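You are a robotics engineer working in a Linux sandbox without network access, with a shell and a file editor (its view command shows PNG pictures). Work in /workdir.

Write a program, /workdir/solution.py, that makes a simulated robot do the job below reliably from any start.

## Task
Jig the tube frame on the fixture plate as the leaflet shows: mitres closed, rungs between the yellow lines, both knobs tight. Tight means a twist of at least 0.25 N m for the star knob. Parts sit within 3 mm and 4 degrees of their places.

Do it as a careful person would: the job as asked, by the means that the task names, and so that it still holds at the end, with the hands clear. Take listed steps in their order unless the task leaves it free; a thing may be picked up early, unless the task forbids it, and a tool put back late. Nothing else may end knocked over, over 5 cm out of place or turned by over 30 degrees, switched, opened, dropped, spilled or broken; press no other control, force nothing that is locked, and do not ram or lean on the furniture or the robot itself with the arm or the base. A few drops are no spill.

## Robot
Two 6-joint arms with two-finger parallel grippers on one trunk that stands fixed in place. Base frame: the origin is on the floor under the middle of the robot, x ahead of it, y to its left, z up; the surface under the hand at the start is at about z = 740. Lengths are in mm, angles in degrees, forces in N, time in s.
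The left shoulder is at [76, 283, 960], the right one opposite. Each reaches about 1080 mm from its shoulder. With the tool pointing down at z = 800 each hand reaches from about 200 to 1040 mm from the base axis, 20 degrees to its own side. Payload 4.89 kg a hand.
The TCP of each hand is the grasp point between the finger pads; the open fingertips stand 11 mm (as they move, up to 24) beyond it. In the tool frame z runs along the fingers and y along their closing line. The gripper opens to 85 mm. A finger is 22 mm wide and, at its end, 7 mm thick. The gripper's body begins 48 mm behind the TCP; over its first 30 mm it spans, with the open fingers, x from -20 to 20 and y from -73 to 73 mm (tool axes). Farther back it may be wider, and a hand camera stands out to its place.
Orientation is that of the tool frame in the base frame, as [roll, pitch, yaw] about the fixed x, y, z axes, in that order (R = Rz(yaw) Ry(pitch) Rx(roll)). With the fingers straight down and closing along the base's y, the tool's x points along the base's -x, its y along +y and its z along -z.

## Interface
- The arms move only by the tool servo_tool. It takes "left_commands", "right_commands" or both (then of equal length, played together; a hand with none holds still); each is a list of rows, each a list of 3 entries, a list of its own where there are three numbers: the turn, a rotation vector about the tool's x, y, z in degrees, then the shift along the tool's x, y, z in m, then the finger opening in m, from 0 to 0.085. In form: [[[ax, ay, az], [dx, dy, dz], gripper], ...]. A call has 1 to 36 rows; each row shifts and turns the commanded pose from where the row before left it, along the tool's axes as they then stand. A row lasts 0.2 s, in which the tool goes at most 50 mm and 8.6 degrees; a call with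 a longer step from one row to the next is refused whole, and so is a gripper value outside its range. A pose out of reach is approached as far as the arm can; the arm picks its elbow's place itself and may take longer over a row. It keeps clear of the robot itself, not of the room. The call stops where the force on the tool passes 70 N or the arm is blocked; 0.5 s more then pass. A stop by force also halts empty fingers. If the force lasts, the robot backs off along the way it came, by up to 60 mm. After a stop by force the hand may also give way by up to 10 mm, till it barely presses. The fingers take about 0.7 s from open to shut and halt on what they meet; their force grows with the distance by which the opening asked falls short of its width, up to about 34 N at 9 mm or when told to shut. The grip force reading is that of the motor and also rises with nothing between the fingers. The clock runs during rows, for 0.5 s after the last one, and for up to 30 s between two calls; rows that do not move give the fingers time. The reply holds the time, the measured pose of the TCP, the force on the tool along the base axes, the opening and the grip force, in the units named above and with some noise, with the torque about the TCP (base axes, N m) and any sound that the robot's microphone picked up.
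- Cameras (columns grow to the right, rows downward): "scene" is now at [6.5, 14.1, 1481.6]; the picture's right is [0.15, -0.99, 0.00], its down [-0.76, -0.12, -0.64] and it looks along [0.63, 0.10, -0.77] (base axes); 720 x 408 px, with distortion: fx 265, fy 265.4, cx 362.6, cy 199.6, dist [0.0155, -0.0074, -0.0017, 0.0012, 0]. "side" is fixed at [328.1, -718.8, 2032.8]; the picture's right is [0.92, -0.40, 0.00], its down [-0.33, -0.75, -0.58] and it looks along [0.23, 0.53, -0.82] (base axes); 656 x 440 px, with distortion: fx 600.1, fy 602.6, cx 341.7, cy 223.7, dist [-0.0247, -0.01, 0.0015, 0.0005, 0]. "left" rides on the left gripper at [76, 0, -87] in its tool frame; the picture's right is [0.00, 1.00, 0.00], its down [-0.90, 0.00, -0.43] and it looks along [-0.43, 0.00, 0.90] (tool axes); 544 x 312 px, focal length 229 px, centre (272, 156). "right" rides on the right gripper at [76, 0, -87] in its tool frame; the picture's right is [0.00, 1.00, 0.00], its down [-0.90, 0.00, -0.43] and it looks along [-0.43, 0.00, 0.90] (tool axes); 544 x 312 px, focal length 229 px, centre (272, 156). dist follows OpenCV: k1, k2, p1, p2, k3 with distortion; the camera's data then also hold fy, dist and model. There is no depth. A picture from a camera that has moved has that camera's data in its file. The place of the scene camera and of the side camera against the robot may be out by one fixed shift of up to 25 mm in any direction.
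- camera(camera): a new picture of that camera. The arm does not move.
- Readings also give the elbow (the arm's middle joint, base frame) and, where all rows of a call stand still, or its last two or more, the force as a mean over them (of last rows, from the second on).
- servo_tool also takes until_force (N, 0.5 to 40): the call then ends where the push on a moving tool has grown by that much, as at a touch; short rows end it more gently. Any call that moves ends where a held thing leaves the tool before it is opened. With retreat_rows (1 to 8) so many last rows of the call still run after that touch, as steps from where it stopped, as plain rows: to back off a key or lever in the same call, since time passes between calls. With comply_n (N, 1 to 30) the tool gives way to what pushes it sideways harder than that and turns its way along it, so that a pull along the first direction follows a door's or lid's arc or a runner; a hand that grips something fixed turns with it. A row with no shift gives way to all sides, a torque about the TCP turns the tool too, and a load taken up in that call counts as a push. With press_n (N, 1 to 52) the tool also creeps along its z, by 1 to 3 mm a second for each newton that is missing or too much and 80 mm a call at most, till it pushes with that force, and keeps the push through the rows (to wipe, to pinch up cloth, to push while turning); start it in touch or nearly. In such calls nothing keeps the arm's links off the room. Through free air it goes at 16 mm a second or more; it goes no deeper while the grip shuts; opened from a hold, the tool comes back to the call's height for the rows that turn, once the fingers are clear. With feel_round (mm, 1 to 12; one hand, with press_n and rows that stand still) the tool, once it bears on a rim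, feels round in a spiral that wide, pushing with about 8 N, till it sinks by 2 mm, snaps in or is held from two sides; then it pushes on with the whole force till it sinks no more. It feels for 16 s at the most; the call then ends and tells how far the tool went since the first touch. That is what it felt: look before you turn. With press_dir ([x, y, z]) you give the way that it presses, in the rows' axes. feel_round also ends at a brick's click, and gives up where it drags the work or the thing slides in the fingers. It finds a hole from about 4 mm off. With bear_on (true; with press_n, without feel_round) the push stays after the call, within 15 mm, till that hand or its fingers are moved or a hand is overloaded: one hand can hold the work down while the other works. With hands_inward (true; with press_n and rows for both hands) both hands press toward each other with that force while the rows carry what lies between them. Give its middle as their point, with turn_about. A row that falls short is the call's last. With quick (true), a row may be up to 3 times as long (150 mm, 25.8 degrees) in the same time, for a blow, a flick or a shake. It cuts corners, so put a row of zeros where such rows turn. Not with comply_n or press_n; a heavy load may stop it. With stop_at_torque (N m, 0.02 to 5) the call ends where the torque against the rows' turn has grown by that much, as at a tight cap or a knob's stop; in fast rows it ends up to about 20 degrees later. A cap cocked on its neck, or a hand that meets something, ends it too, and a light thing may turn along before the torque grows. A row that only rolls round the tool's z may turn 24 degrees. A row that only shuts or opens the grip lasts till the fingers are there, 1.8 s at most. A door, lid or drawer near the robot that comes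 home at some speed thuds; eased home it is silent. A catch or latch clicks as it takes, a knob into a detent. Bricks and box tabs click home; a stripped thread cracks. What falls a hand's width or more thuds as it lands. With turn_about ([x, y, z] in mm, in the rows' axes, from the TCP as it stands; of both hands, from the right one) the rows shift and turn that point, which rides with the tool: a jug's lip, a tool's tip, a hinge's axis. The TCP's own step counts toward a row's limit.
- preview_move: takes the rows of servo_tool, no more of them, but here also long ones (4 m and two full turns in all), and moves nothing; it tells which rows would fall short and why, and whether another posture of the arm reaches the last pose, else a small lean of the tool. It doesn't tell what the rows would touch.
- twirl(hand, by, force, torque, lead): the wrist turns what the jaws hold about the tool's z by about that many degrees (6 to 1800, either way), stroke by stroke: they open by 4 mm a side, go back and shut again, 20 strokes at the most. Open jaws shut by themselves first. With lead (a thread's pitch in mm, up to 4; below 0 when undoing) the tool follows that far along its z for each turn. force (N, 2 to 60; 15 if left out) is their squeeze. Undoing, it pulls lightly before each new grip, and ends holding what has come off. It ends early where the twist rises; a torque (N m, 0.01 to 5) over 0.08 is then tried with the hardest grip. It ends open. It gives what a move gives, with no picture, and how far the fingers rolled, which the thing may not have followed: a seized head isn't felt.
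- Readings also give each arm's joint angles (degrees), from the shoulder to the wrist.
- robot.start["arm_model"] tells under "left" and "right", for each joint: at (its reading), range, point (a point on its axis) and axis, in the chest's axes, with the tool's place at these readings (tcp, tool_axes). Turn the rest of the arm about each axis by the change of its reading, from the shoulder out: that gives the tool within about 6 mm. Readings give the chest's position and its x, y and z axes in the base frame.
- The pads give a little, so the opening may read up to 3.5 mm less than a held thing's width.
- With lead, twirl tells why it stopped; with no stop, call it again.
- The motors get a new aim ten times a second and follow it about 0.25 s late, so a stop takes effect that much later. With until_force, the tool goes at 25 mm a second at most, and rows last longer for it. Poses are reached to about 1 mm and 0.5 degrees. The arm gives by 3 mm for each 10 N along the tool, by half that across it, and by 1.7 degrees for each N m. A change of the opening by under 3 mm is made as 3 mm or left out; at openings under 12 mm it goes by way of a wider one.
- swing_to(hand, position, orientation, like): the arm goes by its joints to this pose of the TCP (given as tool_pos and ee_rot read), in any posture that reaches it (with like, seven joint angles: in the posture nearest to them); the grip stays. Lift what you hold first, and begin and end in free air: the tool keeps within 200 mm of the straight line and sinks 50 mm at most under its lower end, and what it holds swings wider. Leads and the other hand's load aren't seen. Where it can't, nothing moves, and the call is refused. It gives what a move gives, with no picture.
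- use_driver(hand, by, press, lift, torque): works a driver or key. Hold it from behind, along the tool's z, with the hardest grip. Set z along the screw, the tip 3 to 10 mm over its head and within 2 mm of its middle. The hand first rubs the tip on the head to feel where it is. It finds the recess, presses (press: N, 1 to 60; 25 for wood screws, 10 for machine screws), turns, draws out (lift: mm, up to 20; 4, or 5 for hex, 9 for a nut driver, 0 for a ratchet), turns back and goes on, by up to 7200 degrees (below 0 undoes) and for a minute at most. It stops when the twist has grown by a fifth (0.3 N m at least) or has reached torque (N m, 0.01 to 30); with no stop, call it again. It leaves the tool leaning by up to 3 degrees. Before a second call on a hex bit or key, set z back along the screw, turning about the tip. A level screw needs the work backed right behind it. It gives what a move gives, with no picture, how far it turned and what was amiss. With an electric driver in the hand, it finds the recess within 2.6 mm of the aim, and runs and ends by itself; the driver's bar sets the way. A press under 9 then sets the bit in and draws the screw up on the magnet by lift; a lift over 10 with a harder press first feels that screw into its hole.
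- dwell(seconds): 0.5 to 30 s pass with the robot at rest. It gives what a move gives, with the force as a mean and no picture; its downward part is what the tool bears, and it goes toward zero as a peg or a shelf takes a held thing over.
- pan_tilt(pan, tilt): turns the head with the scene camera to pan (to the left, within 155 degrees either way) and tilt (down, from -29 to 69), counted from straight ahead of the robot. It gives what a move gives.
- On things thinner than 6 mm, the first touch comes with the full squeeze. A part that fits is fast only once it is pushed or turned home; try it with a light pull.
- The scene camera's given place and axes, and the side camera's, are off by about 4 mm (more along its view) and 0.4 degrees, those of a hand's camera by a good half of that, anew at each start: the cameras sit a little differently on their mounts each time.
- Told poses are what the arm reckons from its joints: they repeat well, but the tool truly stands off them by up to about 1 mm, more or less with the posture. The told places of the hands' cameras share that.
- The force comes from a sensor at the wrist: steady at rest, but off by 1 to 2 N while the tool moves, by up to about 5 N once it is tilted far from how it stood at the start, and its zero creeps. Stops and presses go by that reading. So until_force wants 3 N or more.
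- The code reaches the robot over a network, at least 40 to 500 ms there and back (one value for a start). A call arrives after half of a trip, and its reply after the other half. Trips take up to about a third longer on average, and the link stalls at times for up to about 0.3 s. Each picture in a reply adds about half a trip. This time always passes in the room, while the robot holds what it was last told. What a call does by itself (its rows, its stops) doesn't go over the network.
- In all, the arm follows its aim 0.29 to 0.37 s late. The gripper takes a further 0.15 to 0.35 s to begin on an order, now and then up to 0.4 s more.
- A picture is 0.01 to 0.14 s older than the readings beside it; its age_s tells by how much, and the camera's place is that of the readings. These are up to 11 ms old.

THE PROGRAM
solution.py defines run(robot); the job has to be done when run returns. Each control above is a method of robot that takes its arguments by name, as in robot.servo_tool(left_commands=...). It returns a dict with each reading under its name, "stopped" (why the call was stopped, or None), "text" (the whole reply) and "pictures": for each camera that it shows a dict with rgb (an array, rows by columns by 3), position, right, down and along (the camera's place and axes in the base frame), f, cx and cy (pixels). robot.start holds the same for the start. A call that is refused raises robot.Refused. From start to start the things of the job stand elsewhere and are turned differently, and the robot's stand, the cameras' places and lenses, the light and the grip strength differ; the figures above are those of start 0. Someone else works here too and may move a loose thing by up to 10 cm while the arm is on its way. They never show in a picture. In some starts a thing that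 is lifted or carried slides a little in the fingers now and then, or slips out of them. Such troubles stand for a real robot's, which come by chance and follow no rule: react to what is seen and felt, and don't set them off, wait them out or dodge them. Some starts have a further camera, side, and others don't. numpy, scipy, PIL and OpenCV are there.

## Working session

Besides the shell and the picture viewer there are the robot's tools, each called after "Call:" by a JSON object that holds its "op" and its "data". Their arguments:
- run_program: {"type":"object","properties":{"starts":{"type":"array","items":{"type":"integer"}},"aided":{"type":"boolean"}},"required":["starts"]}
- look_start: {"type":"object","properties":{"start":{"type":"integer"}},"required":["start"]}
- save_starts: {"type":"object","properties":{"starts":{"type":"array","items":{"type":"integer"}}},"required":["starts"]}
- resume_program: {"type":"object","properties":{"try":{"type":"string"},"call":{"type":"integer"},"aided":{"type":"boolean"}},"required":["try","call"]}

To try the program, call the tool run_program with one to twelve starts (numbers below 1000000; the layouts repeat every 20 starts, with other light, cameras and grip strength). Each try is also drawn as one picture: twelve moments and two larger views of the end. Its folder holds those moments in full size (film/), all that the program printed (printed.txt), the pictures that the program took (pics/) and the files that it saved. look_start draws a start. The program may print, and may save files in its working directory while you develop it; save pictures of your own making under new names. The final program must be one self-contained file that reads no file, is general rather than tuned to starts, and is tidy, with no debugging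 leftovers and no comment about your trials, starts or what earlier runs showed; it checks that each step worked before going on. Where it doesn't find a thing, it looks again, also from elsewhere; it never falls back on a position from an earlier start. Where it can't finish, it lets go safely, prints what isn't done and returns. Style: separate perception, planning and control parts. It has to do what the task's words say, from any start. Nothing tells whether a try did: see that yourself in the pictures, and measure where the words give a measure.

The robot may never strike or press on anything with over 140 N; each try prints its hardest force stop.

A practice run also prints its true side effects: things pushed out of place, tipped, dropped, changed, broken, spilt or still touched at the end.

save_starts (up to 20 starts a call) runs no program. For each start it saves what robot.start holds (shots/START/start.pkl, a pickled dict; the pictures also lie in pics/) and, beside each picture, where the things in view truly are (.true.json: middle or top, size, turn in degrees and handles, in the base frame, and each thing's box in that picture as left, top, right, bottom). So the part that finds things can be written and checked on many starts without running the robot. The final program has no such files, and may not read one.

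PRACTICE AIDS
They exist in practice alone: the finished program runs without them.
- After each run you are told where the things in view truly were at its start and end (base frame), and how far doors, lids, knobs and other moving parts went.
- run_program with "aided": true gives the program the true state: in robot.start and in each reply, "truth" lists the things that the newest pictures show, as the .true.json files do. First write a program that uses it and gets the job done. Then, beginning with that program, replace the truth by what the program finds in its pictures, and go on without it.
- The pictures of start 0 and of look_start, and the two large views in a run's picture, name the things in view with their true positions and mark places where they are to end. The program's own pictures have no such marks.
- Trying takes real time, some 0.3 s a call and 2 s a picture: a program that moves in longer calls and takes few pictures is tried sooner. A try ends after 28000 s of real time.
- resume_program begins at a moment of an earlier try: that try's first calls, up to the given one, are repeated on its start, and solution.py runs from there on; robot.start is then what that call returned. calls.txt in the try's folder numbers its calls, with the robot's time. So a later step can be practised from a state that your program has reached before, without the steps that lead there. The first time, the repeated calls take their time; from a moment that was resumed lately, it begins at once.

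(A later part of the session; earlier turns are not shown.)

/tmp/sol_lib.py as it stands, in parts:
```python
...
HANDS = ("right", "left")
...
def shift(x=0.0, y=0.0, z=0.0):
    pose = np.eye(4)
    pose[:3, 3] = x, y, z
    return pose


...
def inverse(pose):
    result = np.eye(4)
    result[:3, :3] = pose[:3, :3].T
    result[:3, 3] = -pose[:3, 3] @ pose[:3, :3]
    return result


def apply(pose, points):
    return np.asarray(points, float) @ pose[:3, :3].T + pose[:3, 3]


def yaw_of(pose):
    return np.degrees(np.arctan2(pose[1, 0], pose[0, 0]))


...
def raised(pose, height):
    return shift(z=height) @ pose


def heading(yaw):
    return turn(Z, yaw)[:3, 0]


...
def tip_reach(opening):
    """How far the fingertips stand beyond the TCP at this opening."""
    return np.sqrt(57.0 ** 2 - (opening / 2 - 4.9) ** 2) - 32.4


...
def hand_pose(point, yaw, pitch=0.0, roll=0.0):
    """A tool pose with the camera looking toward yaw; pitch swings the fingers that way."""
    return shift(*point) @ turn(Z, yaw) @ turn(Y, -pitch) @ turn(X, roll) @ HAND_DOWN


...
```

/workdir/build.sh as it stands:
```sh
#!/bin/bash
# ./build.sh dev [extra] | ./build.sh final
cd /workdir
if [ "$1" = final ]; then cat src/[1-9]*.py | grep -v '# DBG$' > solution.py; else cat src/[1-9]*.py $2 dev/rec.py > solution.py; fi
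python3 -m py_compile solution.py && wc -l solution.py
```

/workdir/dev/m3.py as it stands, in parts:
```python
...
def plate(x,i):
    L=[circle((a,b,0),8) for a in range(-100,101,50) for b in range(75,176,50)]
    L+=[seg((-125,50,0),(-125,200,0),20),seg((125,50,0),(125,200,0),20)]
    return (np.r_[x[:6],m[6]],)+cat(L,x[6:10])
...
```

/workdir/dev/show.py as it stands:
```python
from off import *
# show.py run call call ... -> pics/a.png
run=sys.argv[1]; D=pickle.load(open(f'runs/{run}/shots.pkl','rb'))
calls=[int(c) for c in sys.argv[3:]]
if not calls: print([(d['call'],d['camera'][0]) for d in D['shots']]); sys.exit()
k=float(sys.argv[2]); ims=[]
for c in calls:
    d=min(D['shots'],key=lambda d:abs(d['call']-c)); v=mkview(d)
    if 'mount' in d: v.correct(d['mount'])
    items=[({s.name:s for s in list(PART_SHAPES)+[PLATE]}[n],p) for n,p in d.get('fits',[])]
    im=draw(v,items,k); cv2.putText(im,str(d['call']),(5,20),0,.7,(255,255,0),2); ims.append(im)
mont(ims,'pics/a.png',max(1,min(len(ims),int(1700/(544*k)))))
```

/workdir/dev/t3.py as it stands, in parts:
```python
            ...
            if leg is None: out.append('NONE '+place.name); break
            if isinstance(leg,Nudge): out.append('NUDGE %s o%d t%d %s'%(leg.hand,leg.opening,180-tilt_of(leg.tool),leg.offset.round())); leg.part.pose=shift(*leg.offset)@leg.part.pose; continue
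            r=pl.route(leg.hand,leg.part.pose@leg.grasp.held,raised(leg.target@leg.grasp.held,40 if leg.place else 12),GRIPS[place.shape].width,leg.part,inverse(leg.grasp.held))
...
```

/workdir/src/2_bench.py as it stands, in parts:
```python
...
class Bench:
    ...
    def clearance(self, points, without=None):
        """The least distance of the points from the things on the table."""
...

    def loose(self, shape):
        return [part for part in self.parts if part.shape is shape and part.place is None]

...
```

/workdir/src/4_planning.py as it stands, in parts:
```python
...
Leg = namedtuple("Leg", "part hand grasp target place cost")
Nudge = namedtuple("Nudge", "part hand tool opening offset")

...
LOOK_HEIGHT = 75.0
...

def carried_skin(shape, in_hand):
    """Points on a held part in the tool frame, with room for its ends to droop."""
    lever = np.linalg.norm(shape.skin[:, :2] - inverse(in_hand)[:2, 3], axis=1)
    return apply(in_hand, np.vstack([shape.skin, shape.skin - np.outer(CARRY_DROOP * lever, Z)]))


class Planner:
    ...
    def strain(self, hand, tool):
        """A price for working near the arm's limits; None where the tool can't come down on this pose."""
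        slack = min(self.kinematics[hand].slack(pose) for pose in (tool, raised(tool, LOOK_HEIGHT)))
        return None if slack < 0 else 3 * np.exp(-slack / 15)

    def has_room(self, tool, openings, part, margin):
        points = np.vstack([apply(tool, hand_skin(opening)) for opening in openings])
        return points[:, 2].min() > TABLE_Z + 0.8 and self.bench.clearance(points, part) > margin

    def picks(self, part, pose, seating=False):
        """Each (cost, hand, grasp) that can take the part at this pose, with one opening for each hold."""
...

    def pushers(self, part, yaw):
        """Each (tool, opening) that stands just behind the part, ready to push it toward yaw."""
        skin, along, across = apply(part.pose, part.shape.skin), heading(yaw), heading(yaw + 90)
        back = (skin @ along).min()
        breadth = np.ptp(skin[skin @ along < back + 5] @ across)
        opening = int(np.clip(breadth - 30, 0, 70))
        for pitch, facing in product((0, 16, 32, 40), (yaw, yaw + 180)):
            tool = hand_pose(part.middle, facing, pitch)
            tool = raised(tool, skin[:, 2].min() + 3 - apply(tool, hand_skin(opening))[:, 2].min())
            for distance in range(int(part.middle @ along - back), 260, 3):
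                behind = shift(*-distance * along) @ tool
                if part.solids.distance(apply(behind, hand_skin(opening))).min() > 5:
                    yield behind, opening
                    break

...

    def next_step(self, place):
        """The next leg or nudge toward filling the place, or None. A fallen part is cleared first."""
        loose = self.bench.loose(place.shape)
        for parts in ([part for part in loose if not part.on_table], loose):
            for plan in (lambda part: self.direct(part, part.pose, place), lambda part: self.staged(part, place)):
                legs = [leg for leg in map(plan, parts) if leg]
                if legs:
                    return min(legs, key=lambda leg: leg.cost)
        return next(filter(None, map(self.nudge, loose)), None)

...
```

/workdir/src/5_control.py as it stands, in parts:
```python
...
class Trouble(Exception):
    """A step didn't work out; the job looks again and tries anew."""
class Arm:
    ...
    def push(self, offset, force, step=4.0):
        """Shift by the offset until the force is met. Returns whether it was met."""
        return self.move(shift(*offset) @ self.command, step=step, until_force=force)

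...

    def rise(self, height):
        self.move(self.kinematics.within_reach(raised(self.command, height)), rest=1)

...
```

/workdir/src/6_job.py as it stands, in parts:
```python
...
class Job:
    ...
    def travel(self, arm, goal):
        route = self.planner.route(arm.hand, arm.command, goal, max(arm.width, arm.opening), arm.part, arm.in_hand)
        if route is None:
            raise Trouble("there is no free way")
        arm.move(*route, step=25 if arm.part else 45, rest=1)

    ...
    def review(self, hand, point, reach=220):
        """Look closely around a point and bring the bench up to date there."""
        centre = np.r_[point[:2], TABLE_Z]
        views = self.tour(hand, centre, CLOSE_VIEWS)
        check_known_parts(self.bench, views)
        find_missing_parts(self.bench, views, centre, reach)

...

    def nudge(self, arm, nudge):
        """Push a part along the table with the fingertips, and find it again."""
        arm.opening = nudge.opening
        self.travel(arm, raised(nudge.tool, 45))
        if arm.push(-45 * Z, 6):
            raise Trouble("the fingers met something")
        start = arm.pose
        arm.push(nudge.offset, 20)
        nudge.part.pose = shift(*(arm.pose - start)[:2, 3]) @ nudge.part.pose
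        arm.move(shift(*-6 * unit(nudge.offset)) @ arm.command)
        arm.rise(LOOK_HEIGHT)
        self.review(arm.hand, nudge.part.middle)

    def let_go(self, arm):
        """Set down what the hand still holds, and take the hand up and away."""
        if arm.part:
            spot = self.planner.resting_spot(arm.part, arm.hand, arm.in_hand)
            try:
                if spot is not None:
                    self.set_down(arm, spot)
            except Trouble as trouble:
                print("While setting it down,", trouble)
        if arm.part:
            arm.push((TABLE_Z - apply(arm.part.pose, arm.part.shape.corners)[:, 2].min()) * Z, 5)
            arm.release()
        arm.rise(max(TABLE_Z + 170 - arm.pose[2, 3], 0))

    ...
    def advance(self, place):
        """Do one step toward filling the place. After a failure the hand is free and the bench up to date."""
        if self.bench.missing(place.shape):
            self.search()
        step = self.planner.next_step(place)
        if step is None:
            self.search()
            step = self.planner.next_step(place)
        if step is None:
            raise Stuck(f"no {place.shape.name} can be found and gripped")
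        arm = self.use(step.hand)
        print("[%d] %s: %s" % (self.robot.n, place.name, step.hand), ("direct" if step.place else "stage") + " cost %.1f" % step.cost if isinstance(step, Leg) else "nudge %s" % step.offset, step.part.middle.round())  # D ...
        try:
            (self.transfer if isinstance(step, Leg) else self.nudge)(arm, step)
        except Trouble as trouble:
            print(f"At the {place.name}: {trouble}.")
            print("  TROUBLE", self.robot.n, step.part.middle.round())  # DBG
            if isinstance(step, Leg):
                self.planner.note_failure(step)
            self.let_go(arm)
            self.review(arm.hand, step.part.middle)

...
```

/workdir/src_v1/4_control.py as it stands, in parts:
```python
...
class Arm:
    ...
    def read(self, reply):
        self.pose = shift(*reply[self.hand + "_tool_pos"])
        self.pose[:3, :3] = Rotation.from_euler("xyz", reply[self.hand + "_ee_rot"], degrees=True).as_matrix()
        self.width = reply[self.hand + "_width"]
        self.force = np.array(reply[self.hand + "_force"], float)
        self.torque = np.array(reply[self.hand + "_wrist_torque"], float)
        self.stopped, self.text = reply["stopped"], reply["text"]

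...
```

```bash
cd /workdir && python3 - <<'E'
q=open('src/4_planning.py').read()
old=q[q.index("    def pushers(self"):q.index("    def next_step(self")]
new='''    def drag(self, part):
        """A slide under the fingertips that brings the part to where it can be gripped, or None."""
        skin = apply(part.pose, part.shape.skin)
        room = min(self.bench.clearance(skin, part) - 1, 8)
        tools = [fingertips_on(part.pose[:3, 3], yaw, pitch) for pitch in (0, 16, 32, 40) for yaw in (0, 45, -45, 90, -90)]
        for distance, yaw in product((40, 80, 120, 180), yaw_of(part.pose) + np.arange(0, 360, 45)):
            moves = [shift(*step * heading(yaw)) for step in range(0, distance + 1, 20)]
            if any(self.bench.clearance(apply(move, skin), part) < room for move in moves[1:]):
                continue
            if not self.bench.is_inside(apply(moves[-1], part.middle)):
                continue
            if not any(cost < 8 for cost, _, _ in self.picks(part, moves[-1] @ part.pose)):
                continue
            for tool, hand in product(tools, HANDS):
                if all(self.strain(hand, move @ tool) is not None and self.has_room(move @ tool, (0,), part, 3.0)
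                       for move in moves):
                    return Drag(part, hand, tool, distance * heading(yaw))
        return None

'''
q=q.replace(old,new).replace('Nudge = namedtuple("Nudge", "part hand tool opening offset")','Drag = namedtuple("Drag", "part hand tool offset")')
q=q.replace("next leg or nudge","next leg or drag").replace("map(self.nudge, loose)","map(self.drag, loose)")
q=q.replace('''def carried_skin(''','''def fingertips_on(point, yaw, pitch):
    """The tool pose that sets the lowest edge of the shut fingertips on the point."""
    return hand_pose(point, yaw, pitch) @ shift(-11 * np.sign(pitch), 0, -tip_reach(0))


def carried_skin(''')
open('src/4_planning.py','w').write(q)
b=open('src/2_bench.py').read()
b=b.replace('''    def loose(self''','''    def is_inside(self, point):
        """Whether the point lies well within the part of the table that the things stand on."""
        return (np.abs(point - self.plate[:3, 3])[:2] < (300, 480)).all() and point[0] > self.plate[0, 3] - 230

    def loose(self''')
open('src/2_bench.py','w').write(b)
c=open('src/5_control.py').read()
c=c.replace('''    def rise(self''','''    def wipe(self, offset, force):
        """Shift by the offset while pressing straight down."""
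        down = inverse(self.command)[:3, :3] @ -Z
        self.move(shift(*offset) @ self.command, step=6, press_n=force, press_dir=down.tolist())
        self.command = self.pose

    def rise(self''')
open('src/5_control.py','w').write(c)
j=open('src/6_job.py').read()
old=j[j.index("    def nudge(self"):j.index("    def let_go(")]
new='''    def drag(self, arm, drag):
        """Slide a part over the table under the fingertips, and find it again."""
        arm.opening = 0
        self.travel(arm, raised(drag.tool, 25))
        if not arm.push(-31 * Z, 4) or (arm.pose - drag.tool)[2, 3] > 6:
            raise Trouble(f"the {drag.part.shape.name} isn't under the fingertips")
        start = arm.pose
        arm.wipe(drag.offset, 5)
        drag.part.pose = shift(*(arm.pose - start)[:2, 3]) @ drag.part.pose
        arm.rise(LOOK_HEIGHT)
        self.review(arm.hand, drag.part.middle)

'''
j=j.replace(old,new).replace("else self.nudge)","else self.drag)").replace('"nudge %s"','"drag %s"')
open('src/6_job.py','w').write(j)
E
sed -i "s/isinstance(leg,Nudge)/isinstance(leg,Drag)/; s/NUDGE %s o%d t%d %s'%(leg.hand,leg.opening,/DRAG %s t%d %s'%(leg.hand,/" dev/t3.py; python3 dev/t3.py 15 | cut -c250-; ./build.sh dev; grep -n "rss" runs/012_start0/log.txt; head -12 runs/012_start0/log.txt | cut -c1-200
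```

```text
0 | rung:l c0.1 o18 t0 | bar:r c6.1 o12 t15 | DRAG left t40 [-79.  13.   0.] | bar:l>S c7.9 o18 t10 | bar:l c0.0 o18 t0 | knob:r c0.0 o18 t0 | knob:r>S c0.3 o18 t0 | knob:l c0.0 o18 t0
1559 solution.py
25:rss 355 cpu 23
right [ 0.38 -2.03  3.69  0.03 -0.04 -0.09 -0.54] [675.37  50.22 762.01]
left [ 0.7  -1.17  1.09 -0.1   0.19  0.04 -0.01] [675.05  50.24 761.62]
  found corner stop [(array([ 804., -384.]), 0.87), (array([ 697., -221.]), 0.87), (array([ 675., -359.]), 0.84), (array([ 460., -152.]), 0.83)]
  found long tube [(array([731., 360.]), 1.0), (array([618., 287.]), 0.96)]
  found short tube [(array([569., 422.]), 1.0), (array([642., 518.]), 1.0)]
  found rung [(array([806., 421.]), 0.96), (array([881., 484.]), 0.9)]
  found clamp bar [(array([859., 147.]), 0.98), (array([845., -55.]), 0.98)]
  found star knob [(array([ 797., -268.]), 0.91), (array([ 783., -169.]), 0.75)]
True [-0.3  0.2  1.1]
corner stop [-0.6  2.9  5.5] [ -0.08 -38.95  -0.8 ] None
   moved [  1.08 -36.61   0.49] 180.35156482824175
True [-0.2  0.2  0.2]
```

Call:
{"op": "run_program", "data": {"starts": [3,4,7,8,9,15], "aided": true}}

```text
start 3: the program ran to its end; ended at 1129 s after 395 calls; force stops 0; side effects: none; picture: runs/013_start3/film.png
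truly, at the start (base frame, mm): corner stop middle [641.0, -261.0, 756.0], turned -136.0 degrees; corner stop middle [543.0, -431.0, 756.0], turned -8.0 degrees; corner stop middle [780.0, -223.0, 756.0], turned -47.0 degrees; corner stop middle [750.0, -416.0, 756.0], turned 159.0 degrees; long mitred tube middle [733.0, 286.0, 752.0], turned 4.0 degrees; short mitred tube middle [692.0, 412.0, 752.0], turned 2.0 degrees; square-cut rung middle [926.0, 411.0, 752.0], turned -1.0 degrees; red clamp bar middle [935.0, 159.0, 746.0], turned 92.0 degrees; long mitred tube middle [760.0, 351.0, 752.0], turned 3.0 degrees; short mitred tube middle [649.0, 503.0, 752.0], turned 1.0 degrees; square-cut rung middle [886.0, 531.0, 752.0], turned 25.0 degrees; red clamp bar middle [940.0, -66.0, 746.0], turned -76.0 degrees; star knob middle [872.0, -202.0, 753.0], turned -84.0 degrees; star knob middle [972.0, -338.0, 753.0], turned -26.0 degrees
truly, at the end (base frame, mm): corner stop middle [700.0, -100.0, 766.0], turned -180.0 degrees; corner stop middle [850.0, 200.0, 766.0], turned 0.0 degrees; corner stop middle [700.0, 200.0, 766.0], turned 90.0 degrees; corner stop middle [850.0, -100.0, 766.0], turned -90.0 degrees; long mitred tube middle [699.0, 49.0, 774.0], turned -90.0 degrees; short mitred tube middle [776.0, -99.0, 774.0], turned 0.0 degrees; square-cut rung middle [775.0, 100.0, 774.0], turned 0.0 degrees; red clamp bar middle [775.0, -50.0, 793.0], turned -180.0 degrees; long mitred tube middle [851.0, 50.0, 774.0], turned 90.0 degrees; short mitred tube middle [774.0, 198.0, 774.0], turned -180.0 degrees; square-cut rung middle [774.0, 0.0, 774.0], turned 0.0 degrees; red clamp bar middle [776.0, 150.0, 793.0], turned 0.0 degrees; star knob middle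 [775.0, -50.0, 812.0], turned -152.0 degrees; star knob middle [775.0, 150.0, 812.0], turned -94.0 degrees

start 4: the program ran to its end; ended at 393 s after 176 calls; force stops 1, the hardest at 78 N; side effects: none; picture: runs/013_start4/film.png
truly, at the start (base frame, mm): corner stop middle [712.0, -504.0, 756.0], turned 161.0 degrees; corner stop middle [607.0, -468.0, 756.0], turned -85.0 degrees; corner stop middle [469.0, -349.0, 756.0], turned -117.0 degrees; corner stop middle [440.0, -481.0, 756.0], turned 13.0 degrees; long mitred tube middle [767.0, 149.0, 752.0], turned 6.0 degrees; short mitred tube middle [640.0, 264.0, 752.0], turned 0.0 degrees; square-cut rung middle [851.0, 274.0, 752.0], turned 5.0 degrees; red clamp bar middle [854.0, 4.0, 746.0], turned -84.0 degrees; long mitred tube middle [795.0, 217.0, 752.0], turned -2.0 degrees; short mitred tube middle [622.0, 349.0, 752.0], turned 21.0 degrees; square-cut rung middle [889.0, 336.0, 752.0], turned 8.0 degrees; red clamp bar middle [844.0, -197.0, 746.0], turned -87.0 degrees; star knob middle [715.0, -327.0, 753.0], turned -115.0 degrees; star knob middle [841.0, -472.0, 753.0], turned 81.0 degrees
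truly, at the end (base frame, mm): corner stop middle [600.0, -250.0, 766.0], turned 179.0 degrees; corner stop middle [750.0, -250.0, 766.0], turned -90.0 degrees; corner stop middle [469.0, -349.0, 756.0], turned -117.0 degrees; corner stop middle [600.0, 50.0, 766.0], turned 90.0 degrees; long mitred tube middle [767.0, 149.0, 752.0], turned 6.0 degrees; short mitred tube middle [640.0, 264.0, 752.0], turned 0.0 degrees; square-cut rung middle [851.0, 274.0, 752.0], turned 5.0 degrees; red clamp bar middle [854.0, 4.0, 746.0], turned -84.0 degrees; long mitred tube middle [795.0, 217.0, 752.0], turned -2.0 degrees; short mitred tube middle [622.0, 349.0, 752.0], turned 21.0 degrees; square-cut rung middle [889.0, 336.0, 752.0], turned 8.0 degrees; red clamp bar middle [844.0, -197.0, 746.0], turned -87.0 degrees; star knob middle [715.0, -327.0, 753.0], turned -115.0 degrees; star knob middle [841.0, -472.0, 753.0], turned 81.0 degrees

start 7: the program ran to its end; ended at 1006 s after 345 calls; force stops 0; side effects: none; picture: runs/013_start7/film.png
truly, at the start (base frame, mm): corner stop middle [705.0, -352.0, 756.0], turned -134.0 degrees; corner stop middle [476.0, -405.0, 756.0], turned -110.0 degrees; corner stop middle [644.0, -535.0, 756.0], turned -92.0 degrees; corner stop middle [946.0, -405.0, 756.0], turned 31.0 degrees; long mitred tube middle [725.0, 140.0, 752.0], turned 3.0 degrees; short mitred tube middle [620.0, 268.0, 752.0], turned 1.0 degrees; square-cut rung middle [845.0, 268.0, 752.0], turned -1.0 degrees; red clamp bar middle [834.0, 16.0, 746.0], turned -103.0 degrees; long mitred tube middle [771.0, 204.0, 752.0], turned 4.0 degrees; short mitred tube middle [700.0, 362.0, 752.0], turned 0.0 degrees; square-cut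 rung middle [920.0, 330.0, 752.0], turned 1.0 degrees; red clamp bar middle [837.0, -230.0, 746.0], turned -99.0 degrees; star knob middle [807.0, -383.0, 753.0], turned -89.0 degrees; star knob middle [826.0, -463.0, 753.0], turned 93.0 degrees
truly, at the end (base frame, mm): corner stop middle [600.0, -250.0, 766.0], turned -180.0 degrees; corner stop middle [600.0, 50.0, 766.0], turned 90.0 degrees; corner stop middle [750.0, -250.0, 766.0], turned -90.0 degrees; corner stop middle [750.0, 50.0, 766.0], turned 0.0 degrees; long mitred tube middle [751.0, -101.0, 774.0], turned 90.0 degrees; short mitred tube middle [675.0, -249.0, 774.0], turned 0.0 degrees; square-cut rung middle [676.0, -150.0, 774.0], turned 0.0 degrees; red clamp bar middle [675.0, 0.0, 793.0], turned 0.0 degrees; long mitred tube middle [599.0, -100.0, 774.0], turned -90.0 degrees; short mitred tube middle [675.0, 48.0, 774.0], turned 180.0 degrees; square-cut rung middle [675.0, -49.0, 774.0], turned -180.0 degrees; red clamp bar middle [676.0, -199.0, 793.0], turned -3.0 degrees; star knob middle [675.0, -200.0, 812.0], turned -167.0 degrees; star knob middle [675.0, 0.0, 812.0], turned 17.0 degrees

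start 8: the program ran to its end; ended at 939 s after 311 calls; force stops 0; side effects: none; picture: runs/013_start8/film.png
truly, at the start (base frame, mm): corner stop middle [656.0, -188.0, 756.0], turned -125.0 degrees; corner stop middle [641.0, -344.0, 756.0], turned 83.0 degrees; corner stop middle [773.0, -227.0, 756.0], turned -76.0 degrees; corner stop middle [773.0, -416.0, 756.0], turned 157.0 degrees; long mitred tube middle [788.0, 286.0, 752.0], turned 2.0 degrees; short mitred tube middle [671.0, 419.0, 752.0], turned 4.0 degrees; square-cut rung middle [948.0, 418.0, 752.0], turned -5.0 degrees; red clamp bar middle [896.0, 140.0, 746.0], turned -86.0 degrees; long mitred tube middle [775.0, 350.0, 752.0], turned 6.0 degrees; short mitred tube middle [671.0, 476.0, 752.0], turned -1.0 degrees; square-cut rung middle [872.0, 501.0, 752.0], turned 31.0 degrees; red clamp bar middle [885.0, -64.0, 746.0], turned -92.0 degrees; star knob middle [865.0, -209.0, 753.0], turned 85.0 degrees; star knob middle [972.0, -341.0, 753.0], turned 125.0 degrees
truly, at the end (base frame, mm): corner stop middle [650.0, -100.0, 766.0], turned -180.0 degrees; corner stop middle [650.0, 201.0, 766.0], turned 90.0 degrees; corner stop middle [800.0, 201.0, 766.0], turned 0.0 degrees; corner stop middle [800.0, -100.0, 766.0], turned -90.0 degrees; long mitred tube middle [649.0, 50.0, 774.0], turned -90.0 degrees; short mitred tube middle [725.0, 199.0, 774.0], turned -180.0 degrees; square-cut rung middle [725.0, 100.0, 774.0], turned 180.0 degrees; red clamp bar middle [726.0, -50.0, 793.0], turned 0.0 degrees; long mitred tube middle [801.0, 50.0, 774.0], turned 90.0 degrees; short mitred tube middle [725.0, -98.0, 774.0], turned 0.0 degrees; square-cut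 rung middle [725.0, -1.0, 774.0], turned 0.0 degrees; red clamp bar middle [724.0, 150.0, 793.0], turned 0.0 degrees; star knob middle [725.0, -50.0, 812.0], turned 19.0 degrees; star knob middle [725.0, 150.0, 812.0], turned 79.0 degrees

start 9: the program ran to its end; ended at 1083 s after 379 calls; force stops 0; side effects: none; picture: runs/013_start9/film.png
truly, at the start (base frame, mm): corner stop middle [687.0, -275.0, 756.0], turned 124.0 degrees; corner stop middle [674.0, -409.0, 756.0], turned 179.0 degrees; corner stop middle [451.0, -259.0, 756.0], turned -85.0 degrees; corner stop middle [878.0, -384.0, 756.0], turned -176.0 degrees; long mitred tube middle [720.0, 228.0, 752.0], turned 4.0 degrees; short mitred tube middle [581.0, 375.0, 752.0], turned -3.0 degrees; square-cut rung middle [756.0, 371.0, 752.0], turned 9.0 degrees; red clamp bar middle [868.0, 78.0, 746.0], turned -91.0 degrees; long mitred tube middle [710.0, 310.0, 752.0], turned -2.0 degrees; short mitred tube middle [642.0, 464.0, 752.0], turned -25.0 degrees; square-cut rung middle [894.0, 443.0, 752.0], turned 15.0 degrees; red clamp bar middle [834.0, -109.0, 746.0], turned -97.0 degrees; star knob middle [884.0, -248.0, 753.0], turned -122.0 degrees; star knob middle [826.0, -506.0, 753.0], turned -142.0 degrees
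truly, at the end (base frame, mm): corner stop middle [750.0, -150.0, 766.0], turned -90.0 degrees; corner stop middle [600.0, -150.0, 766.0], turned -180.0 degrees; corner stop middle [750.0, 150.0, 766.0], turned 0.0 degrees; corner stop middle [600.0, 150.0, 766.0], turned 90.0 degrees; long mitred tube middle [599.0, 0.0, 774.0], turned -90.0 degrees; short mitred tube middle [675.0, 148.0, 774.0], turned 180.0 degrees; square-cut rung middle [675.0, -50.0, 774.0], turned 0.0 degrees; red clamp bar middle [675.0, -101.0, 793.0], turned 0.0 degrees; long mitred tube middle [751.0, -1.0, 774.0], turned 90.0 degrees; short mitred tube middle [675.0, -149.0, 774.0], turned 0.0 degrees; square-cut rung middle [674.0, 50.0, 774.0], turned 0.0 degrees; red clamp bar middle [675.0, 100.0, 793.0], turned 0.0 degrees; star knob middle [675.0, 100.0, 812.0], turned -162.0 degrees; star knob middle [675.0, -100.0, 812.0], turned 129.0 degrees

start 15: the program ran to its end; ended at 390 s after 173 calls; force stops 0; side effects: none; picture: runs/013_start15/film.png
truly, at the start (base frame, mm): corner stop middle [724.0, -225.0, 756.0], turned 90.0 degrees; corner stop middle [527.0, -264.0, 756.0], turned -24.0 degrees; corner stop middle [997.0, -226.0, 756.0], turned 87.0 degrees; corner stop middle [744.0, -370.0, 756.0], turned -5.0 degrees; long mitred tube middle [769.0, 284.0, 752.0], turned -2.0 degrees; short mitred tube middle [700.0, 420.0, 752.0], turned -7.0 degrees; square-cut rung middle [890.0, 413.0, 752.0], turned -11.0 degrees; red clamp bar middle [1096.0, 388.0, 746.0], turned -99.0 degrees; long mitred tube middle [788.0, 348.0, 752.0], turned 4.0 degrees; short mitred tube middle [647.0, 504.0, 752.0], turned 17.0 degrees; square-cut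 rung middle [835.0, 495.0, 752.0], turned 0.0 degrees; red clamp bar middle [947.0, -67.0, 746.0], turned 71.0 degrees; star knob middle [912.0, -224.0, 753.0], turned -103.0 degrees; star knob middle [855.0, -336.0, 753.0], turned -23.0 degrees
truly, at the end (base frame, mm): corner stop middle [700.0, -100.0, 766.0], turned -180.0 degrees; corner stop middle [850.0, -100.0, 766.0], turned -90.0 degrees; corner stop middle [571.0, 17.0, 775.0], turned 42.0 degrees; corner stop middle [700.0, 200.0, 766.0], turned 90.0 degrees; long mitred tube middle [769.0, 284.0, 752.0], turned -2.0 degrees; short mitred tube middle [700.0, 420.0, 752.0], turned -7.0 degrees; square-cut rung middle [890.0, 413.0, 752.0], turned -11.0 degrees; red clamp bar middle [1096.0, 388.0, 746.0], turned -99.0 degrees; long mitred tube middle [788.0, 348.0, 752.0], turned 4.0 degrees; short mitred tube middle [647.0, 504.0, 752.0], turned 17.0 degrees; square-cut rung middle [835.0, 495.0, 752.0], turned 0.0 degrees; red clamp bar middle [947.0, -67.0, 746.0], turned 71.0 degrees; star knob middle [912.0, -224.0, 753.0], turned -103.0 degrees; star knob middle [855.0, -336.0, 753.0], turned -23.0 degrees
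```

```bash
cd /workdir && for s in 3 4 7 8 9 15; do echo "=== $s"; grep -v "^    \(confirm\|closed\|held0\|held1\|plate\|settle\|stop gap\|snug\|seated\|twirl\)\|^     check\|^\[\|  found\|^right\|^left\|torque asked" runs/013_start$s/log.txt | cut -c1-230 | head -50; done
```

```text
=== 3
   [106] servo_tool stopped: stopped in row 9 (left hand): the held thing left the tool; the commanded pose is now the measured one
At the far left corner stop: the corner stop has left the fingers.
  TROUBLE 106 [652.  65. 847.]
       true corner stop [548.0, 72.0, 756.0] -47.0 0
       true corner stop [700.0, 200.0, 766.0] 90.0 0
   [137] servo_tool stopped: stopped in row 7 (left hand): the held thing left the tool; the commanded pose is now the measured one
At the far long tube: the long tube has left the fingers.
  TROUBLE 137 [775. 328. 862.]
       true corner stop [850.0, 200.0, 766.0] 0.0 0
       true corner stop [700.0, 200.0, 766.0] 90.0 0
       true long mitred tube [733.0, 286.0, 752.0] 4.0 0
       true short mitred tube [692.0, 412.0, 752.0] 2.0 0
       true long mitred tube [749.0, 334.0, 752.0] 10.0 0
   [250] servo_tool stopped: stopped in row 5 (left hand): the held thing left the tool; the commanded pose is now the measured one
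At the left rung: the rung has left the fingers.
  TROUBLE 250 [919. 395. 846.]
       true square-cut rung [933.0, 413.0, 752.0] 1.0 0
At the right clamp bar: the fingers met something.
  TROUBLE 280 [934. 160. 746.]
       true corner stop [850.0, 200.0, 766.0] 0.0 0
       true red clamp bar [935.0, 159.0, 746.0] 92.0 0
       true long mitred tube [851.0, 50.0, 774.0] 90.0 0
At the right clamp bar: the fingers met something.
  TROUBLE 295 [935. 160. 746.]
       true corner stop [850.0, 200.0, 766.0] 0.0 0
       true red clamp bar [935.0, 159.0, 746.0] 92.0 0
       true long mitred tube [851.0, 50.0, 774.0] 90.0 0
The frame is jigged and both knobs are tight.
rss 356 cpu 45
=== 4
    feel ['the right tool went since the first touch: [-0.7, -0.3, -0.4]']
At the far right corner stop: the grip missed.
  TROUBLE 68 [ 606. -469.  756.]
       true corner stop [527.0, -512.0, 756.0] -95.0 0
    feel ['the right tool went since the first touch: [1.1, -0.2, -3.6]']
   [111] left hand out of reach, approached as far as the arm can: row 27 (row 27: the arm would meet the other arm; short by 3.0 mm and 1.0 degrees)
   [113] left hand out of reach, approached as far as the arm can: row 1 (row 1: the arm would meet the other arm; short by 20.0 mm and 0.0 degrees)
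   [114] left hand out of reach, approached as far as the arm can: row 1 (row 1: the arm would meet the other arm; short by 5.0 mm and 0.0 degrees)
At the far left corner stop: the grip missed.
  TROUBLE 117 [ 468. -349.  756.]
   [119] left hand out of reach, approached as far as the arm can: row 16 (row 16: joint 3 at its end (1 is at the shoulder); short by 6.0 mm and 8.0 degrees)
       true corner stop [469.0, -349.0, 756.0] -117.0 0
   [127] left hand out of reach, approached as far as the arm can: row 5 (row 5: joint 3 at its end (1 is at the shoulder); short by 38.0 mm and 3.0 degrees)
   [128] right hand out of reach, approached as far as the arm can: row 8 (row 8: the arm would meet the other arm; short by 4.0 mm and 1.0 degrees)
   [130] right hand out of reach, approached as far as the arm can: row 1 (row 1: the arm would meet the other arm; short by 23.0 mm and 0.0 degrees)
   [131] right hand out of reach, approached as far as the arm can: row 1 (row 1: the arm would meet the other arm; short by 4.0 mm and 0.0 degrees)
At the far left corner stop: the grip missed.
  TROUBLE 134 [ 469. -350.  756.]
  fallen corner stop [ 599.5 -250.4  766.8] tilt 0.9 s0.94 w0.71 n616 None
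  fallen star knob [ 715.4 -326.8  751.1] tilt 5.0 s0.68 w0.29 n60 None
       true corner stop [469.0, -349.0, 756.0] -117.0 0
   [151] right hand out of reach, approached as far as the arm can: row 1 (row 1: the arm would meet the other arm; short by 29.0 mm and 3.0 degrees)
At the far right corner stop: the fingers met something.
  TROUBLE 151 [ 468. -349.  756.]
   [154] right hand out of reach, approached as far as the arm can: row 2 (row 2: the arm would meet the other arm; short by 11.0 mm and 6.0 degrees)
       true corner stop [469.0, -349.0, 756.0] -117.0 0
   [165] right hand out of reach, approached as far as the arm can: row 1 (row 1: the arm would meet the other arm; short by 10.0 mm and 0.0 degrees)
   [166] right hand out of reach, approached as far as the arm can: row 1 (row 1: the arm would meet the other arm; short by 4.0 mm and 3.0 degrees)
   [169] right hand out of reach, approached as far as the arm can: row 7 (row 7: joint 6 at its end (1 is at the shoulder); short by 5.0 mm and 4.0 degrees)
At the far right corner stop: the grip missed.
  TROUBLE 169 [ 469. -350.  756.]
   [172] servo_tool stopped: stopped in row 6 (left hand): the force on the tool passed its limit at 78 N (the readings are from after the stop) (hand on the other arm); the comma
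Stopped: stopped in row 6 (left hand): the force on the tool passed its limit at 78 N (the readings are from after the stop) (hand on the other arm); the commanded pose is now the measured one
Not done: far right corner stop, far left corner stop, far long tube, near long tube, right short tube, left short tube, right rung, left rung, right clamp bar, left clamp bar, right star knob, left star knob
rss 356 cpu 39
=== 7
   [168] servo_tool stopped: stopped in row 5 (left hand): the held thing left the tool; the commanded pose is now the measured one
At the left short tube: the short tube has left the fingers.
  TROUBLE 168 [695. 344. 826.]
       true short mitred tube [700.0, 363.0, 752.0] -4.0 0
   [184] servo_tool stopped: stopped in row 18 (left hand): the held thing left the tool; the commanded pose is now the measured one
At the left short tube: the short tube has left the fingers.
  TROUBLE 184 [705. 157. 825.]
       true corner stop [600.0, 50.0, 766.0] 90.0 0
       true corner stop [750.0, 50.0, 766.0] 0.0 0
       true short mitred tube [705.0, 190.0, 752.0] -99.0 0
   [237] servo_tool stopped: stopped in row 7 (left hand): the held thing left the tool; the commanded pose is now the measured one
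At the left rung: the rung has left the fingers.
  TROUBLE 237 [897. 287. 847.]
       true square-cut rung [977.0, 302.0, 752.0] 33.0 180
    feel ['the right tool went since the first touch: [0.8, 1.0, -0.4]']
At the right clamp bar: the right clamp bar needs a closer look.
  TROUBLE 281 [ 675. -200.  792.]
       true corner stop [600.0, -250.0, 766.0] -180.0 0
       true corner stop [750.0, -250.0, 766.0] -90.0 0
       true long mitred tube [751.0, -101.0, 774.0] 90.0 0
       true short mitred tube [675.0, -249.0, 774.0] 0.0 0
       true square-cut rung [676.0, -150.0, 774.0] 0.0 0
       true long mitred tube [599.0, -100.0, 774.0] -90.0 0
       true square-cut rung [675.0, -49.0, 774.0] -180.0 180
       true red clamp bar [676.0, -199.0, 793.0] -3.0 0
The frame is jigged and both knobs are tight.
rss 362 cpu 40
=== 8
    feel ['the left tool went since the first touch: [0.0, 0.1, -1.2]']
The frame is jigged and both knobs are tight.
rss 360 cpu 34
=== 9
At the right short tube: the short tube has shifted in the fingers.
  TROUBLE 164 [ 708. -152.  820.]
       true long mitred tube [599.0, 0.0, 774.0] -90.0 0
       true short mitred tube [460.0, 1.0, 752.0] -120.0 0
At the right short tube: the short tube has shifted in the fingers.
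  TROUBLE 186 [ 638. -151.  819.]
       true long mitred tube [599.0, 0.0, 774.0] -90.0 0
       true short mitred tube [460.0, 0.0, 752.0] -120.0 0
   [249] servo_tool stopped: stopped in row 14 (left hand): the held thing left the tool; the commanded pose is now the measured one
At the right rung: the rung has left the fingers.
  TROUBLE 249 [731. 142. 847.]
       true corner stop [750.0, 150.0, 766.0] 0.0 0
       true corner stop [600.0, 150.0, 766.0] 90.0 0
       true short mitred tube [675.0, 148.0, 774.0] 180.0 0
       true square-cut rung [745.0, 298.0, 752.0] -36.0 90
       true red clamp bar [868.0, 78.0, 746.0] -91.0 0
       true long mitred tube [751.0, -1.0, 774.0] 90.0 0
   [332] servo_tool stopped: stopped in row 5 (right hand): the held thing left the tool; the commanded pose is now the measured one
At the right star knob: the star knob has left the fingers.
  TROUBLE 332 [ 824. -500.  839.]
       true star knob [826.0, -506.0, 753.0] -158.0 0
The frame is jigged and both knobs are tight.
rss 359 cpu 38
=== 15
At the far left corner stop: the corner stop isn't where it was.
  TROUBLE 88 [ 995. -226.  755.]
       true corner stop [997.0, -226.0, 756.0] 87.0 0
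       true star knob [912.0, -224.0, 753.0] -103.0 0
   [115] servo_tool stopped: stopped in row 6 (left hand): the held thing left the tool; the commanded pose is now the measured one
At the far left corner stop: the corner stop has left the fingers.
  TROUBLE 115 [598.  25. 848.]
  fallen corner stop [ 699.5 -100.   766.1] tilt 0.7 s0.92 w0.64 n118 None
       true corner stop [571.0, 17.0, 775.0] 42.0 64
Stopped: no corner stop can be found and gripped
Not done: far left corner stop, far long tube, near long tube, right short tube, left short tube, right rung, left rung, right clamp bar, left clamp bar, right star knob, left star knob
rss 356 cpu 64
```

```bash
cd /workdir && python3 dev/show.py 013_start15 1 ; python3 dev/show.py 013_start15 1.5 118 120 122 124; cp pics/a.png pics/b.png; grep -A8 "right short tube: " runs/013_start9/log.txt | grep "held\|^\[" | cut -c1-200; grep -A7 "right clamp bar: right" runs/013_start7/log.txt | cut -c1-200;  grep -A12 "right clamp bar: left" runs/013_start3/log.txt | grep -v "check\|true" | cut -c1-200; grep -B2 "isn't where" runs/013_start15/log.txt
```

```text
[(3, 's'), (5, 'r'), (7, 'r'), (9, 'r'), (11, 'r'), (13, 'r'), (15, 'r'), (17, 'r'), (19, 'r'), (21, 'r'), (23, 'r'), (26, 'l'), (28, 'l'), (30, 'l'), (32, 'l'), (34, 'l'), (36, 'l'), (38, 'l'), (40, 'l'), (42, 'l'), (45, 'r'), (49, 'r'), (51, 'r'), (58, 'r'), (60, 'r'), (64, 'r'), (66, 'r'), (72, 'r'), (74, 'r'), (78, 'r'), (80, 'r'), (86, 'r'), (88, 'r'), (91, 'r'), (93, 'r'), (95, 'r'), (97, 'r'), (99, 'r'), (103, 'r'), (110, 'l'), (114, 'l'), (118, 'l'), (120, 'l'), (122, 'l'), (124, 'l'), (127, 'r'), (129, 'r'), (131, 'r'), (133, 'r'), (135, 'r'), (137, 'r'), (139, 'r'), (141, 'r'), (143, 'r'), (145, 'r'), (147, 'r'), (150, 'l'), (152, 'l'), (154, 'l'), (156, 'l'),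 (158, 'l'), (160, 'l'), (162, 'l'), (164, 'l'), (166, 'l'), (168, 'l'), (170, 'l')]
[156] right short tube: left direct cost 0.0 [642. 463. 752.]
    held0 [ 0.54  0.23  0.47  0.01 -0.14  0.11] s0.98 w0.95 n117
    held1 [ 0.54  0.36  0.32 -0.01  0.23 -0.09] s0.75 w0.15 n117 w24.8 [-0.1  0.2 -0.5] [-0.03  0.    0.  ]
[177] right short tube: left direct cost 0.1 [459.   1. 752.]
    held0 [ 0.38 -0.03  1.08 -0.02 -0.7   0.05] s0.95 w0.89 n116
    held1 [-0.3  -0.54  1.1  -0.07  1.63  0.09] s0.71 w0.00 n120 w24.8 [ 0.1  0.2 -0.6] [-0.03  0.02  0.  ]
[201] right short tube: right direct cost 0.3 [459.   0. 752.]
    held0 [ 0.24  0.46  0.79 -0.   -0.86 -0.12] s0.91 w0.79 n120
    held1 [-0.54  0.18  0.11 -0.01 -0.08 -0.38] s0.74 w0.36 n120 w24.8 [-0.5  0.  -0.1] [ 0.01 -0.07  0.02]
[263] right clamp bar: right direct cost 1.6 [ 838. -229.  746.]
    confirm [0.98 0.12 0.2 ] s1.00 w1.00 n164
    closed w26.0 [-0.6  0.   2.3] [ 0.15 -0.12  0.06] [-0.33 -0.08 -0.08  0.11 -0.    0.1 ]
    held0 [ 0.36 -0.14  0.3  -0.05 -0.17 -0.12] s1.00 w0.98 n160
    held1 [-1.   -0.02  0.63 -0.02 -0.04 -0.1 ] s1.00 w0.98 n166 w26.0 [-0.8  1.1 -0.2] [-0.15 -0.08 -0.01]
    plate [ 0.18  1.28  0.69  0.03 -0.04  0.11] s0.96 w0.91 n246
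    settle [ 0.44  0.02 -0.9 ] [-0.08 -0.1   0.01]
    stop gap 8.5 [ 0.38 -0.42  8.49 -0.18 -0.1   0.01] [-0.4  0.9 -0.3] [-0.11 -0.16 -0.01]
[274] right clamp bar: left direct cost 5.3 [935. 160. 746.]
    confirm [ 0.38  0.53 -0.02] s1.00 w1.00 n174
At the right clamp bar: the fingers met something.
  TROUBLE 280 [934. 160. 746.]
--
[289] right clamp bar: left direct cost 7.2 [935. 160. 746.]
    confirm [-0.25  0.01  0.01] s1.00 w1.00 n174
At the right clamp bar: the fingers met something.
  TROUBLE 295 [935. 160. 746.]
--
[304] right clamp bar: left direct cost 9.2 [935. 160. 746.]
    confirm [-0.2   0.22 -0.03] s1.00 w1.00 n174
    closed w26.0 [ 0.  -0.3  0.4] [0.17 0.01 0.02] [-0.43 -0.91  0.19  0.09 -0.09  0.06]
    held0 [ 0.17  0.34 -0.06  0.01  0.12 -0.14] s1.00 w1.00 n121
    held1 [-0.15 -0.1   0.81  0.03  1.29 -0.15] s0.97 w0.90 n125 w26.0 [-0.2 -0.3 -1.4] [ 0.   -0.06  0.01]
    plate [-0.02 -0.09  0.07 -0.01  0.   -0.  ] s0.96 w0.92 n352
    settle [ 0.1 -0.1  0.5] [-0.01  0.2  -0.08]
    stop gap 0.4 [ 0.26 -0.36  0.46 -0.01 -0.2   0.18] [ 0.2 -0.5  1.4] [0.01 0.18 0.04]
    seated [ 0.23 -0.6   0.19] s0.99 w0.96 n154
[320] left clamp bar: left stage cost 9.1 [941. -65. 746.]
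    confirm [0.59 0.41 0.01] s1.00 w1.00 n152
    closed w26.0 [ 1.2 -0.7 -1. ] [ 0.05  0.17 -0.08] [ 0.72  0.5   0.42  0.1  -0.    0.15]
    held0 [-1.19 -0.04  0.38 -0.1  -0.05 -0.14] s0.97 w0.83 n155
[86] far left corner stop: right stage cost 5.9 [ 995. -226.  755.]
    confirm [0.35 0.13 0.04] s0.61 w0.00 n217
At the far left corner stop: the corner stop isn't where it was.
```

View /workdir/pics/b.png

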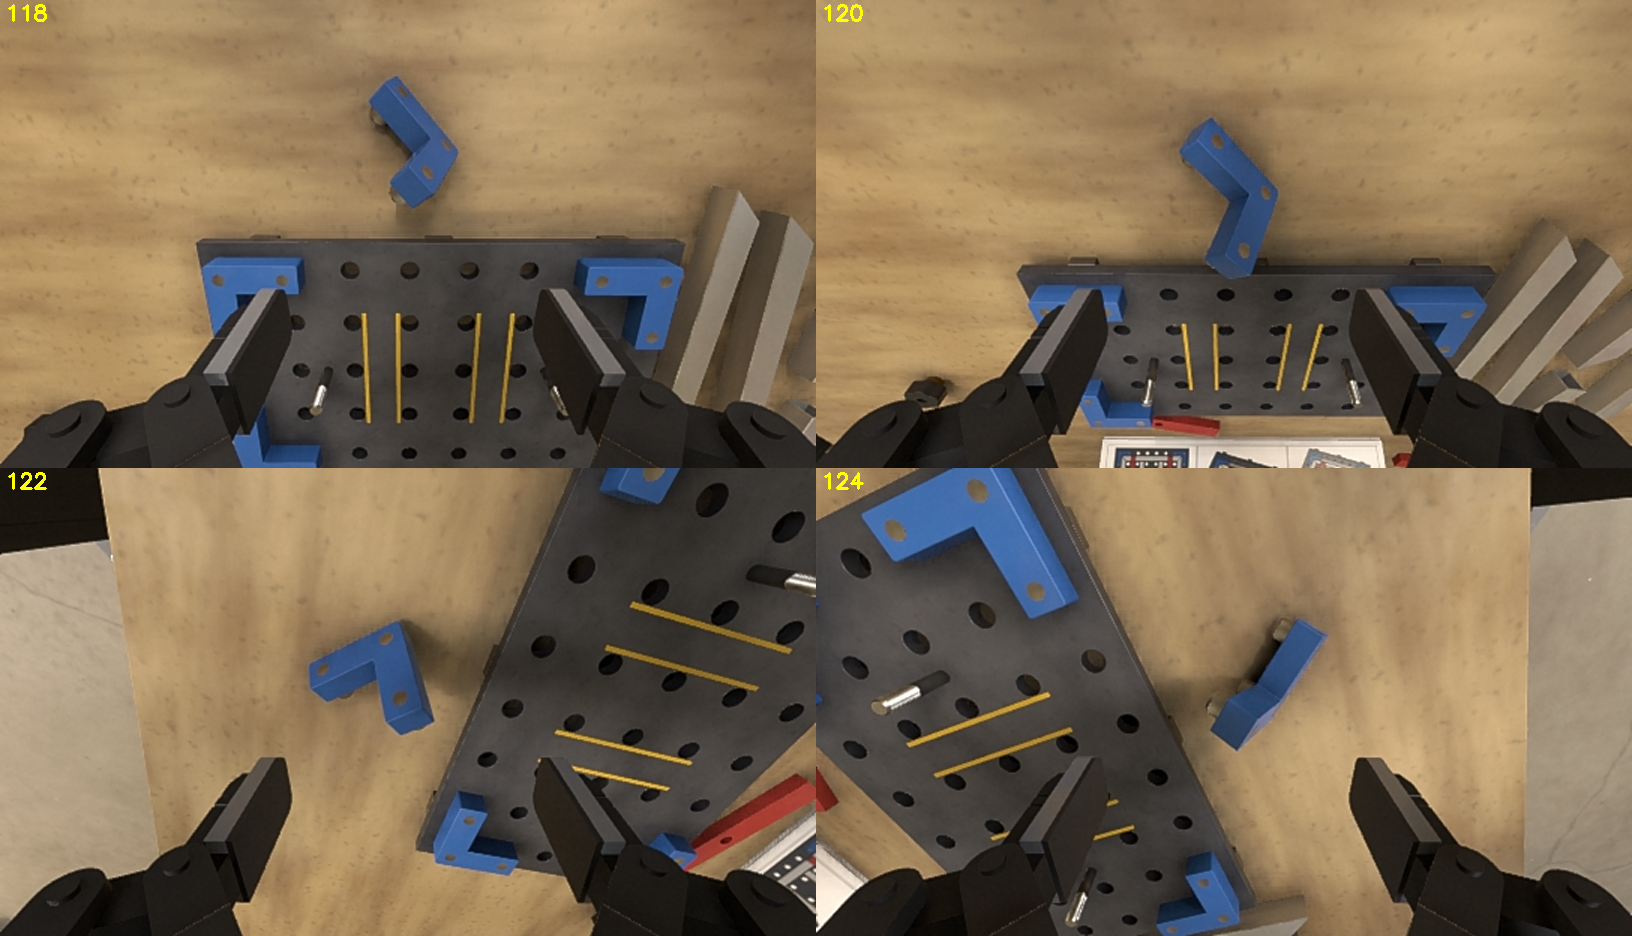

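```bash
cd /workdir && grep -A26 "right clamp bar: right" runs/013_start7/log.txt | tail -19 | grep -v "true" | cut -c1-200; python3 dev/show.py 013_start9 1.5 164 186 209 ; cp pics/a.png pics/b.png; python3 dev/show.py 013_start15 1.5 88 99 103;  python3 - <<'E'
import cv2,numpy as np
a=cv2.imread('/workdir/pics/b.png');b=cv2.imread('/workdir/pics/a.png'); a[468:,816:]=b[:468,:816]; cv2.imwrite('/workdir/pics/b.png',a)
E
sed -n 274,281p runs/013_start3/calls.txt; grep -h "stop gap" runs/013*/log.txt | awk '$3>2.4' | cut -c1-150
```

```text
    feel ['the right tool went since the first touch: [0.8, 1.0, -0.4]']
    stop gap -0.5 [-1.24 -0.66 -0.54  0.41 -0.31 -3.07] [-0.9  0.2  0.6] [-0.15 -0.16 -0.01]
    seated [-2.67 -1.73 -2.93] s1.00 w1.00 n144
At the right clamp bar: the right clamp bar needs a closer look.
  TROUBLE 281 [ 675. -200.  792.]
     check corner stop [ 750. -248.  766.] [-1.   -1.42  0.05 -0.    0.    0.14] s0.93 w0.67 n477
     check corner stop [750.  50. 766.] [-0.62 -2.6   0.01 -0.    0.    0.83] s0.93 w0.80 n314
     check corner stop [599.  50. 766.] [-1.25  0.05 -0.   -0.   -0.   -0.08] s0.83 w0.00 n93
     check corner stop [ 600. -249.  766.] [ 0.03 -0.19  0.06 -0.    0.    0.07] s0.87 w0.00 n490
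     check long tube [599. -99. 774.] [ 0.   -0.42  0.01 -0.    0.    0.08] s0.98 w0.97 n541
     check long tube [ 750. -100.  774.] [-0.01  1.23  0.03  0.    0.    0.49] s0.96 w0.92 n600
     check short tube [ 675. -247.  774.] [ 0.    0.84  0.05  0.    0.   -0.11] s1.00 w1.00 n455
     check rung [ 675. -150.  774.] [-0.    0.98  0.   -0.    0.    0.11] s1.00 w1.00 n390
     check clamp bar [834.  16. 746.] [ 1.37 -0.19  0.    0.   -0.   -0.04] s1.00 w1.00 n152
     check clamp bar [ 675. -200.  792.] [-1.24 -1.7   0.09  0.    0.   -2.81] s0.94 w0.60 n726
     check star knob [ 808. -382.  753.] [ 0.52 -0.99  0.01 -0.   -0.    1.46] s0.84 w0.55 n135
     check star knob [ 828. -462.  753.] [ 0.41 -1.02  0.   -0.    0.    3.84] s0.90 w0.56 n85
     check short tube [675.  50. 774.] [ 0.   -0.57  0.01  0.   -0.    0.3 ] s0.94 w0.90 n308
     check rung [675. -49. 774.] [ 0.   -0.99  0.   -0.   -0.    0.14] s1.00 w1.00 n308
274 554.3 s camera
275 558.9 s servo_tool
276 559.1 s camera
277 560.8 s servo_tool
278 563.0 s servo_tool
279 564.1 s servo_tool
280 565.2 s servo_tool
281 566.9 s servo_tool
    stop gap 9.1 [-0.12 -0.23  9.09  0.03 -0.21 -0.18] [0.5 0.2 0.7] [-0.07  0.07  0.  ]
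    stop gap 9.0 [ 0.16 -0.09  8.99  0.2  -0.05  0.17] [-0.1  0.   0.7] [-0.03 -0.09  0.  ]
    stop gap 3.1 [-0.28 -0.21  3.    0.2  -0.14 -0.3 ] [ 0.7 -0.6 -2.3] [-0.02  0.06 -0.01]
    stop gap 4.9 [-0.42 -0.64  4.86  0.01 -0.02 -0.1 ] [ 0.4 -0.4 -1.9] [ 0.14  0.06 -0.03]
    stop gap 8.5 [ 0.38 -0.42  8.49 -0.18 -0.1   0.01] [-0.4  0.9 -0.3] [-0.11 -0.16 -0.01]
    stop gap 9.4 [-0.05 -0.01  9.39  0.09 -0.15 -0.24] [-0.5  1.1  0.9] [-0.18 -0.08  0.  ]
    stop gap 9.3 [-0.31 -0.03  9.29  0.15  0.15  0.15] [-0.3  0.6  1.1] [-0.04 -0.01  0.02]
    stop gap 8.7 [-0.1  -0.09  8.71 -0.12  0.24  0.14] [ 0.  -0.1 -2.4] [ 0.   -0.05 -0.01]
    stop gap 9.0 [ 0.07  0.06  9.02 -0.21 -0.39 -0.08] [-0.6  0.1  2.5] [-0.03 -0.14  0.01]
    stop gap 8.9 [ 0.72 -0.15  8.93  0.03  0.56  0.16] [ 0.2 -0.7 -0.4] [ 0.13 -0.06 -0.01]
    stop gap 4.0 [-0.09 -0.16  4.05 -0.12  0.27  0.11] [-0.2  0.6  0.9] [-0.1  -0.02 -0.01]
    stop gap 9.4 [ 0.1  -0.31  9.45 -0.11 -0.1   0.08] [-1.4 -0.6  0.3] [ 0.1  -0.14  0.  ]
    stop gap 9.4 [-0.03 -0.17  9.37  0.12 -0.19 -0.21] [-1.7 -0.7  1.5] [ 0.1  -0.21 -0.01]
```

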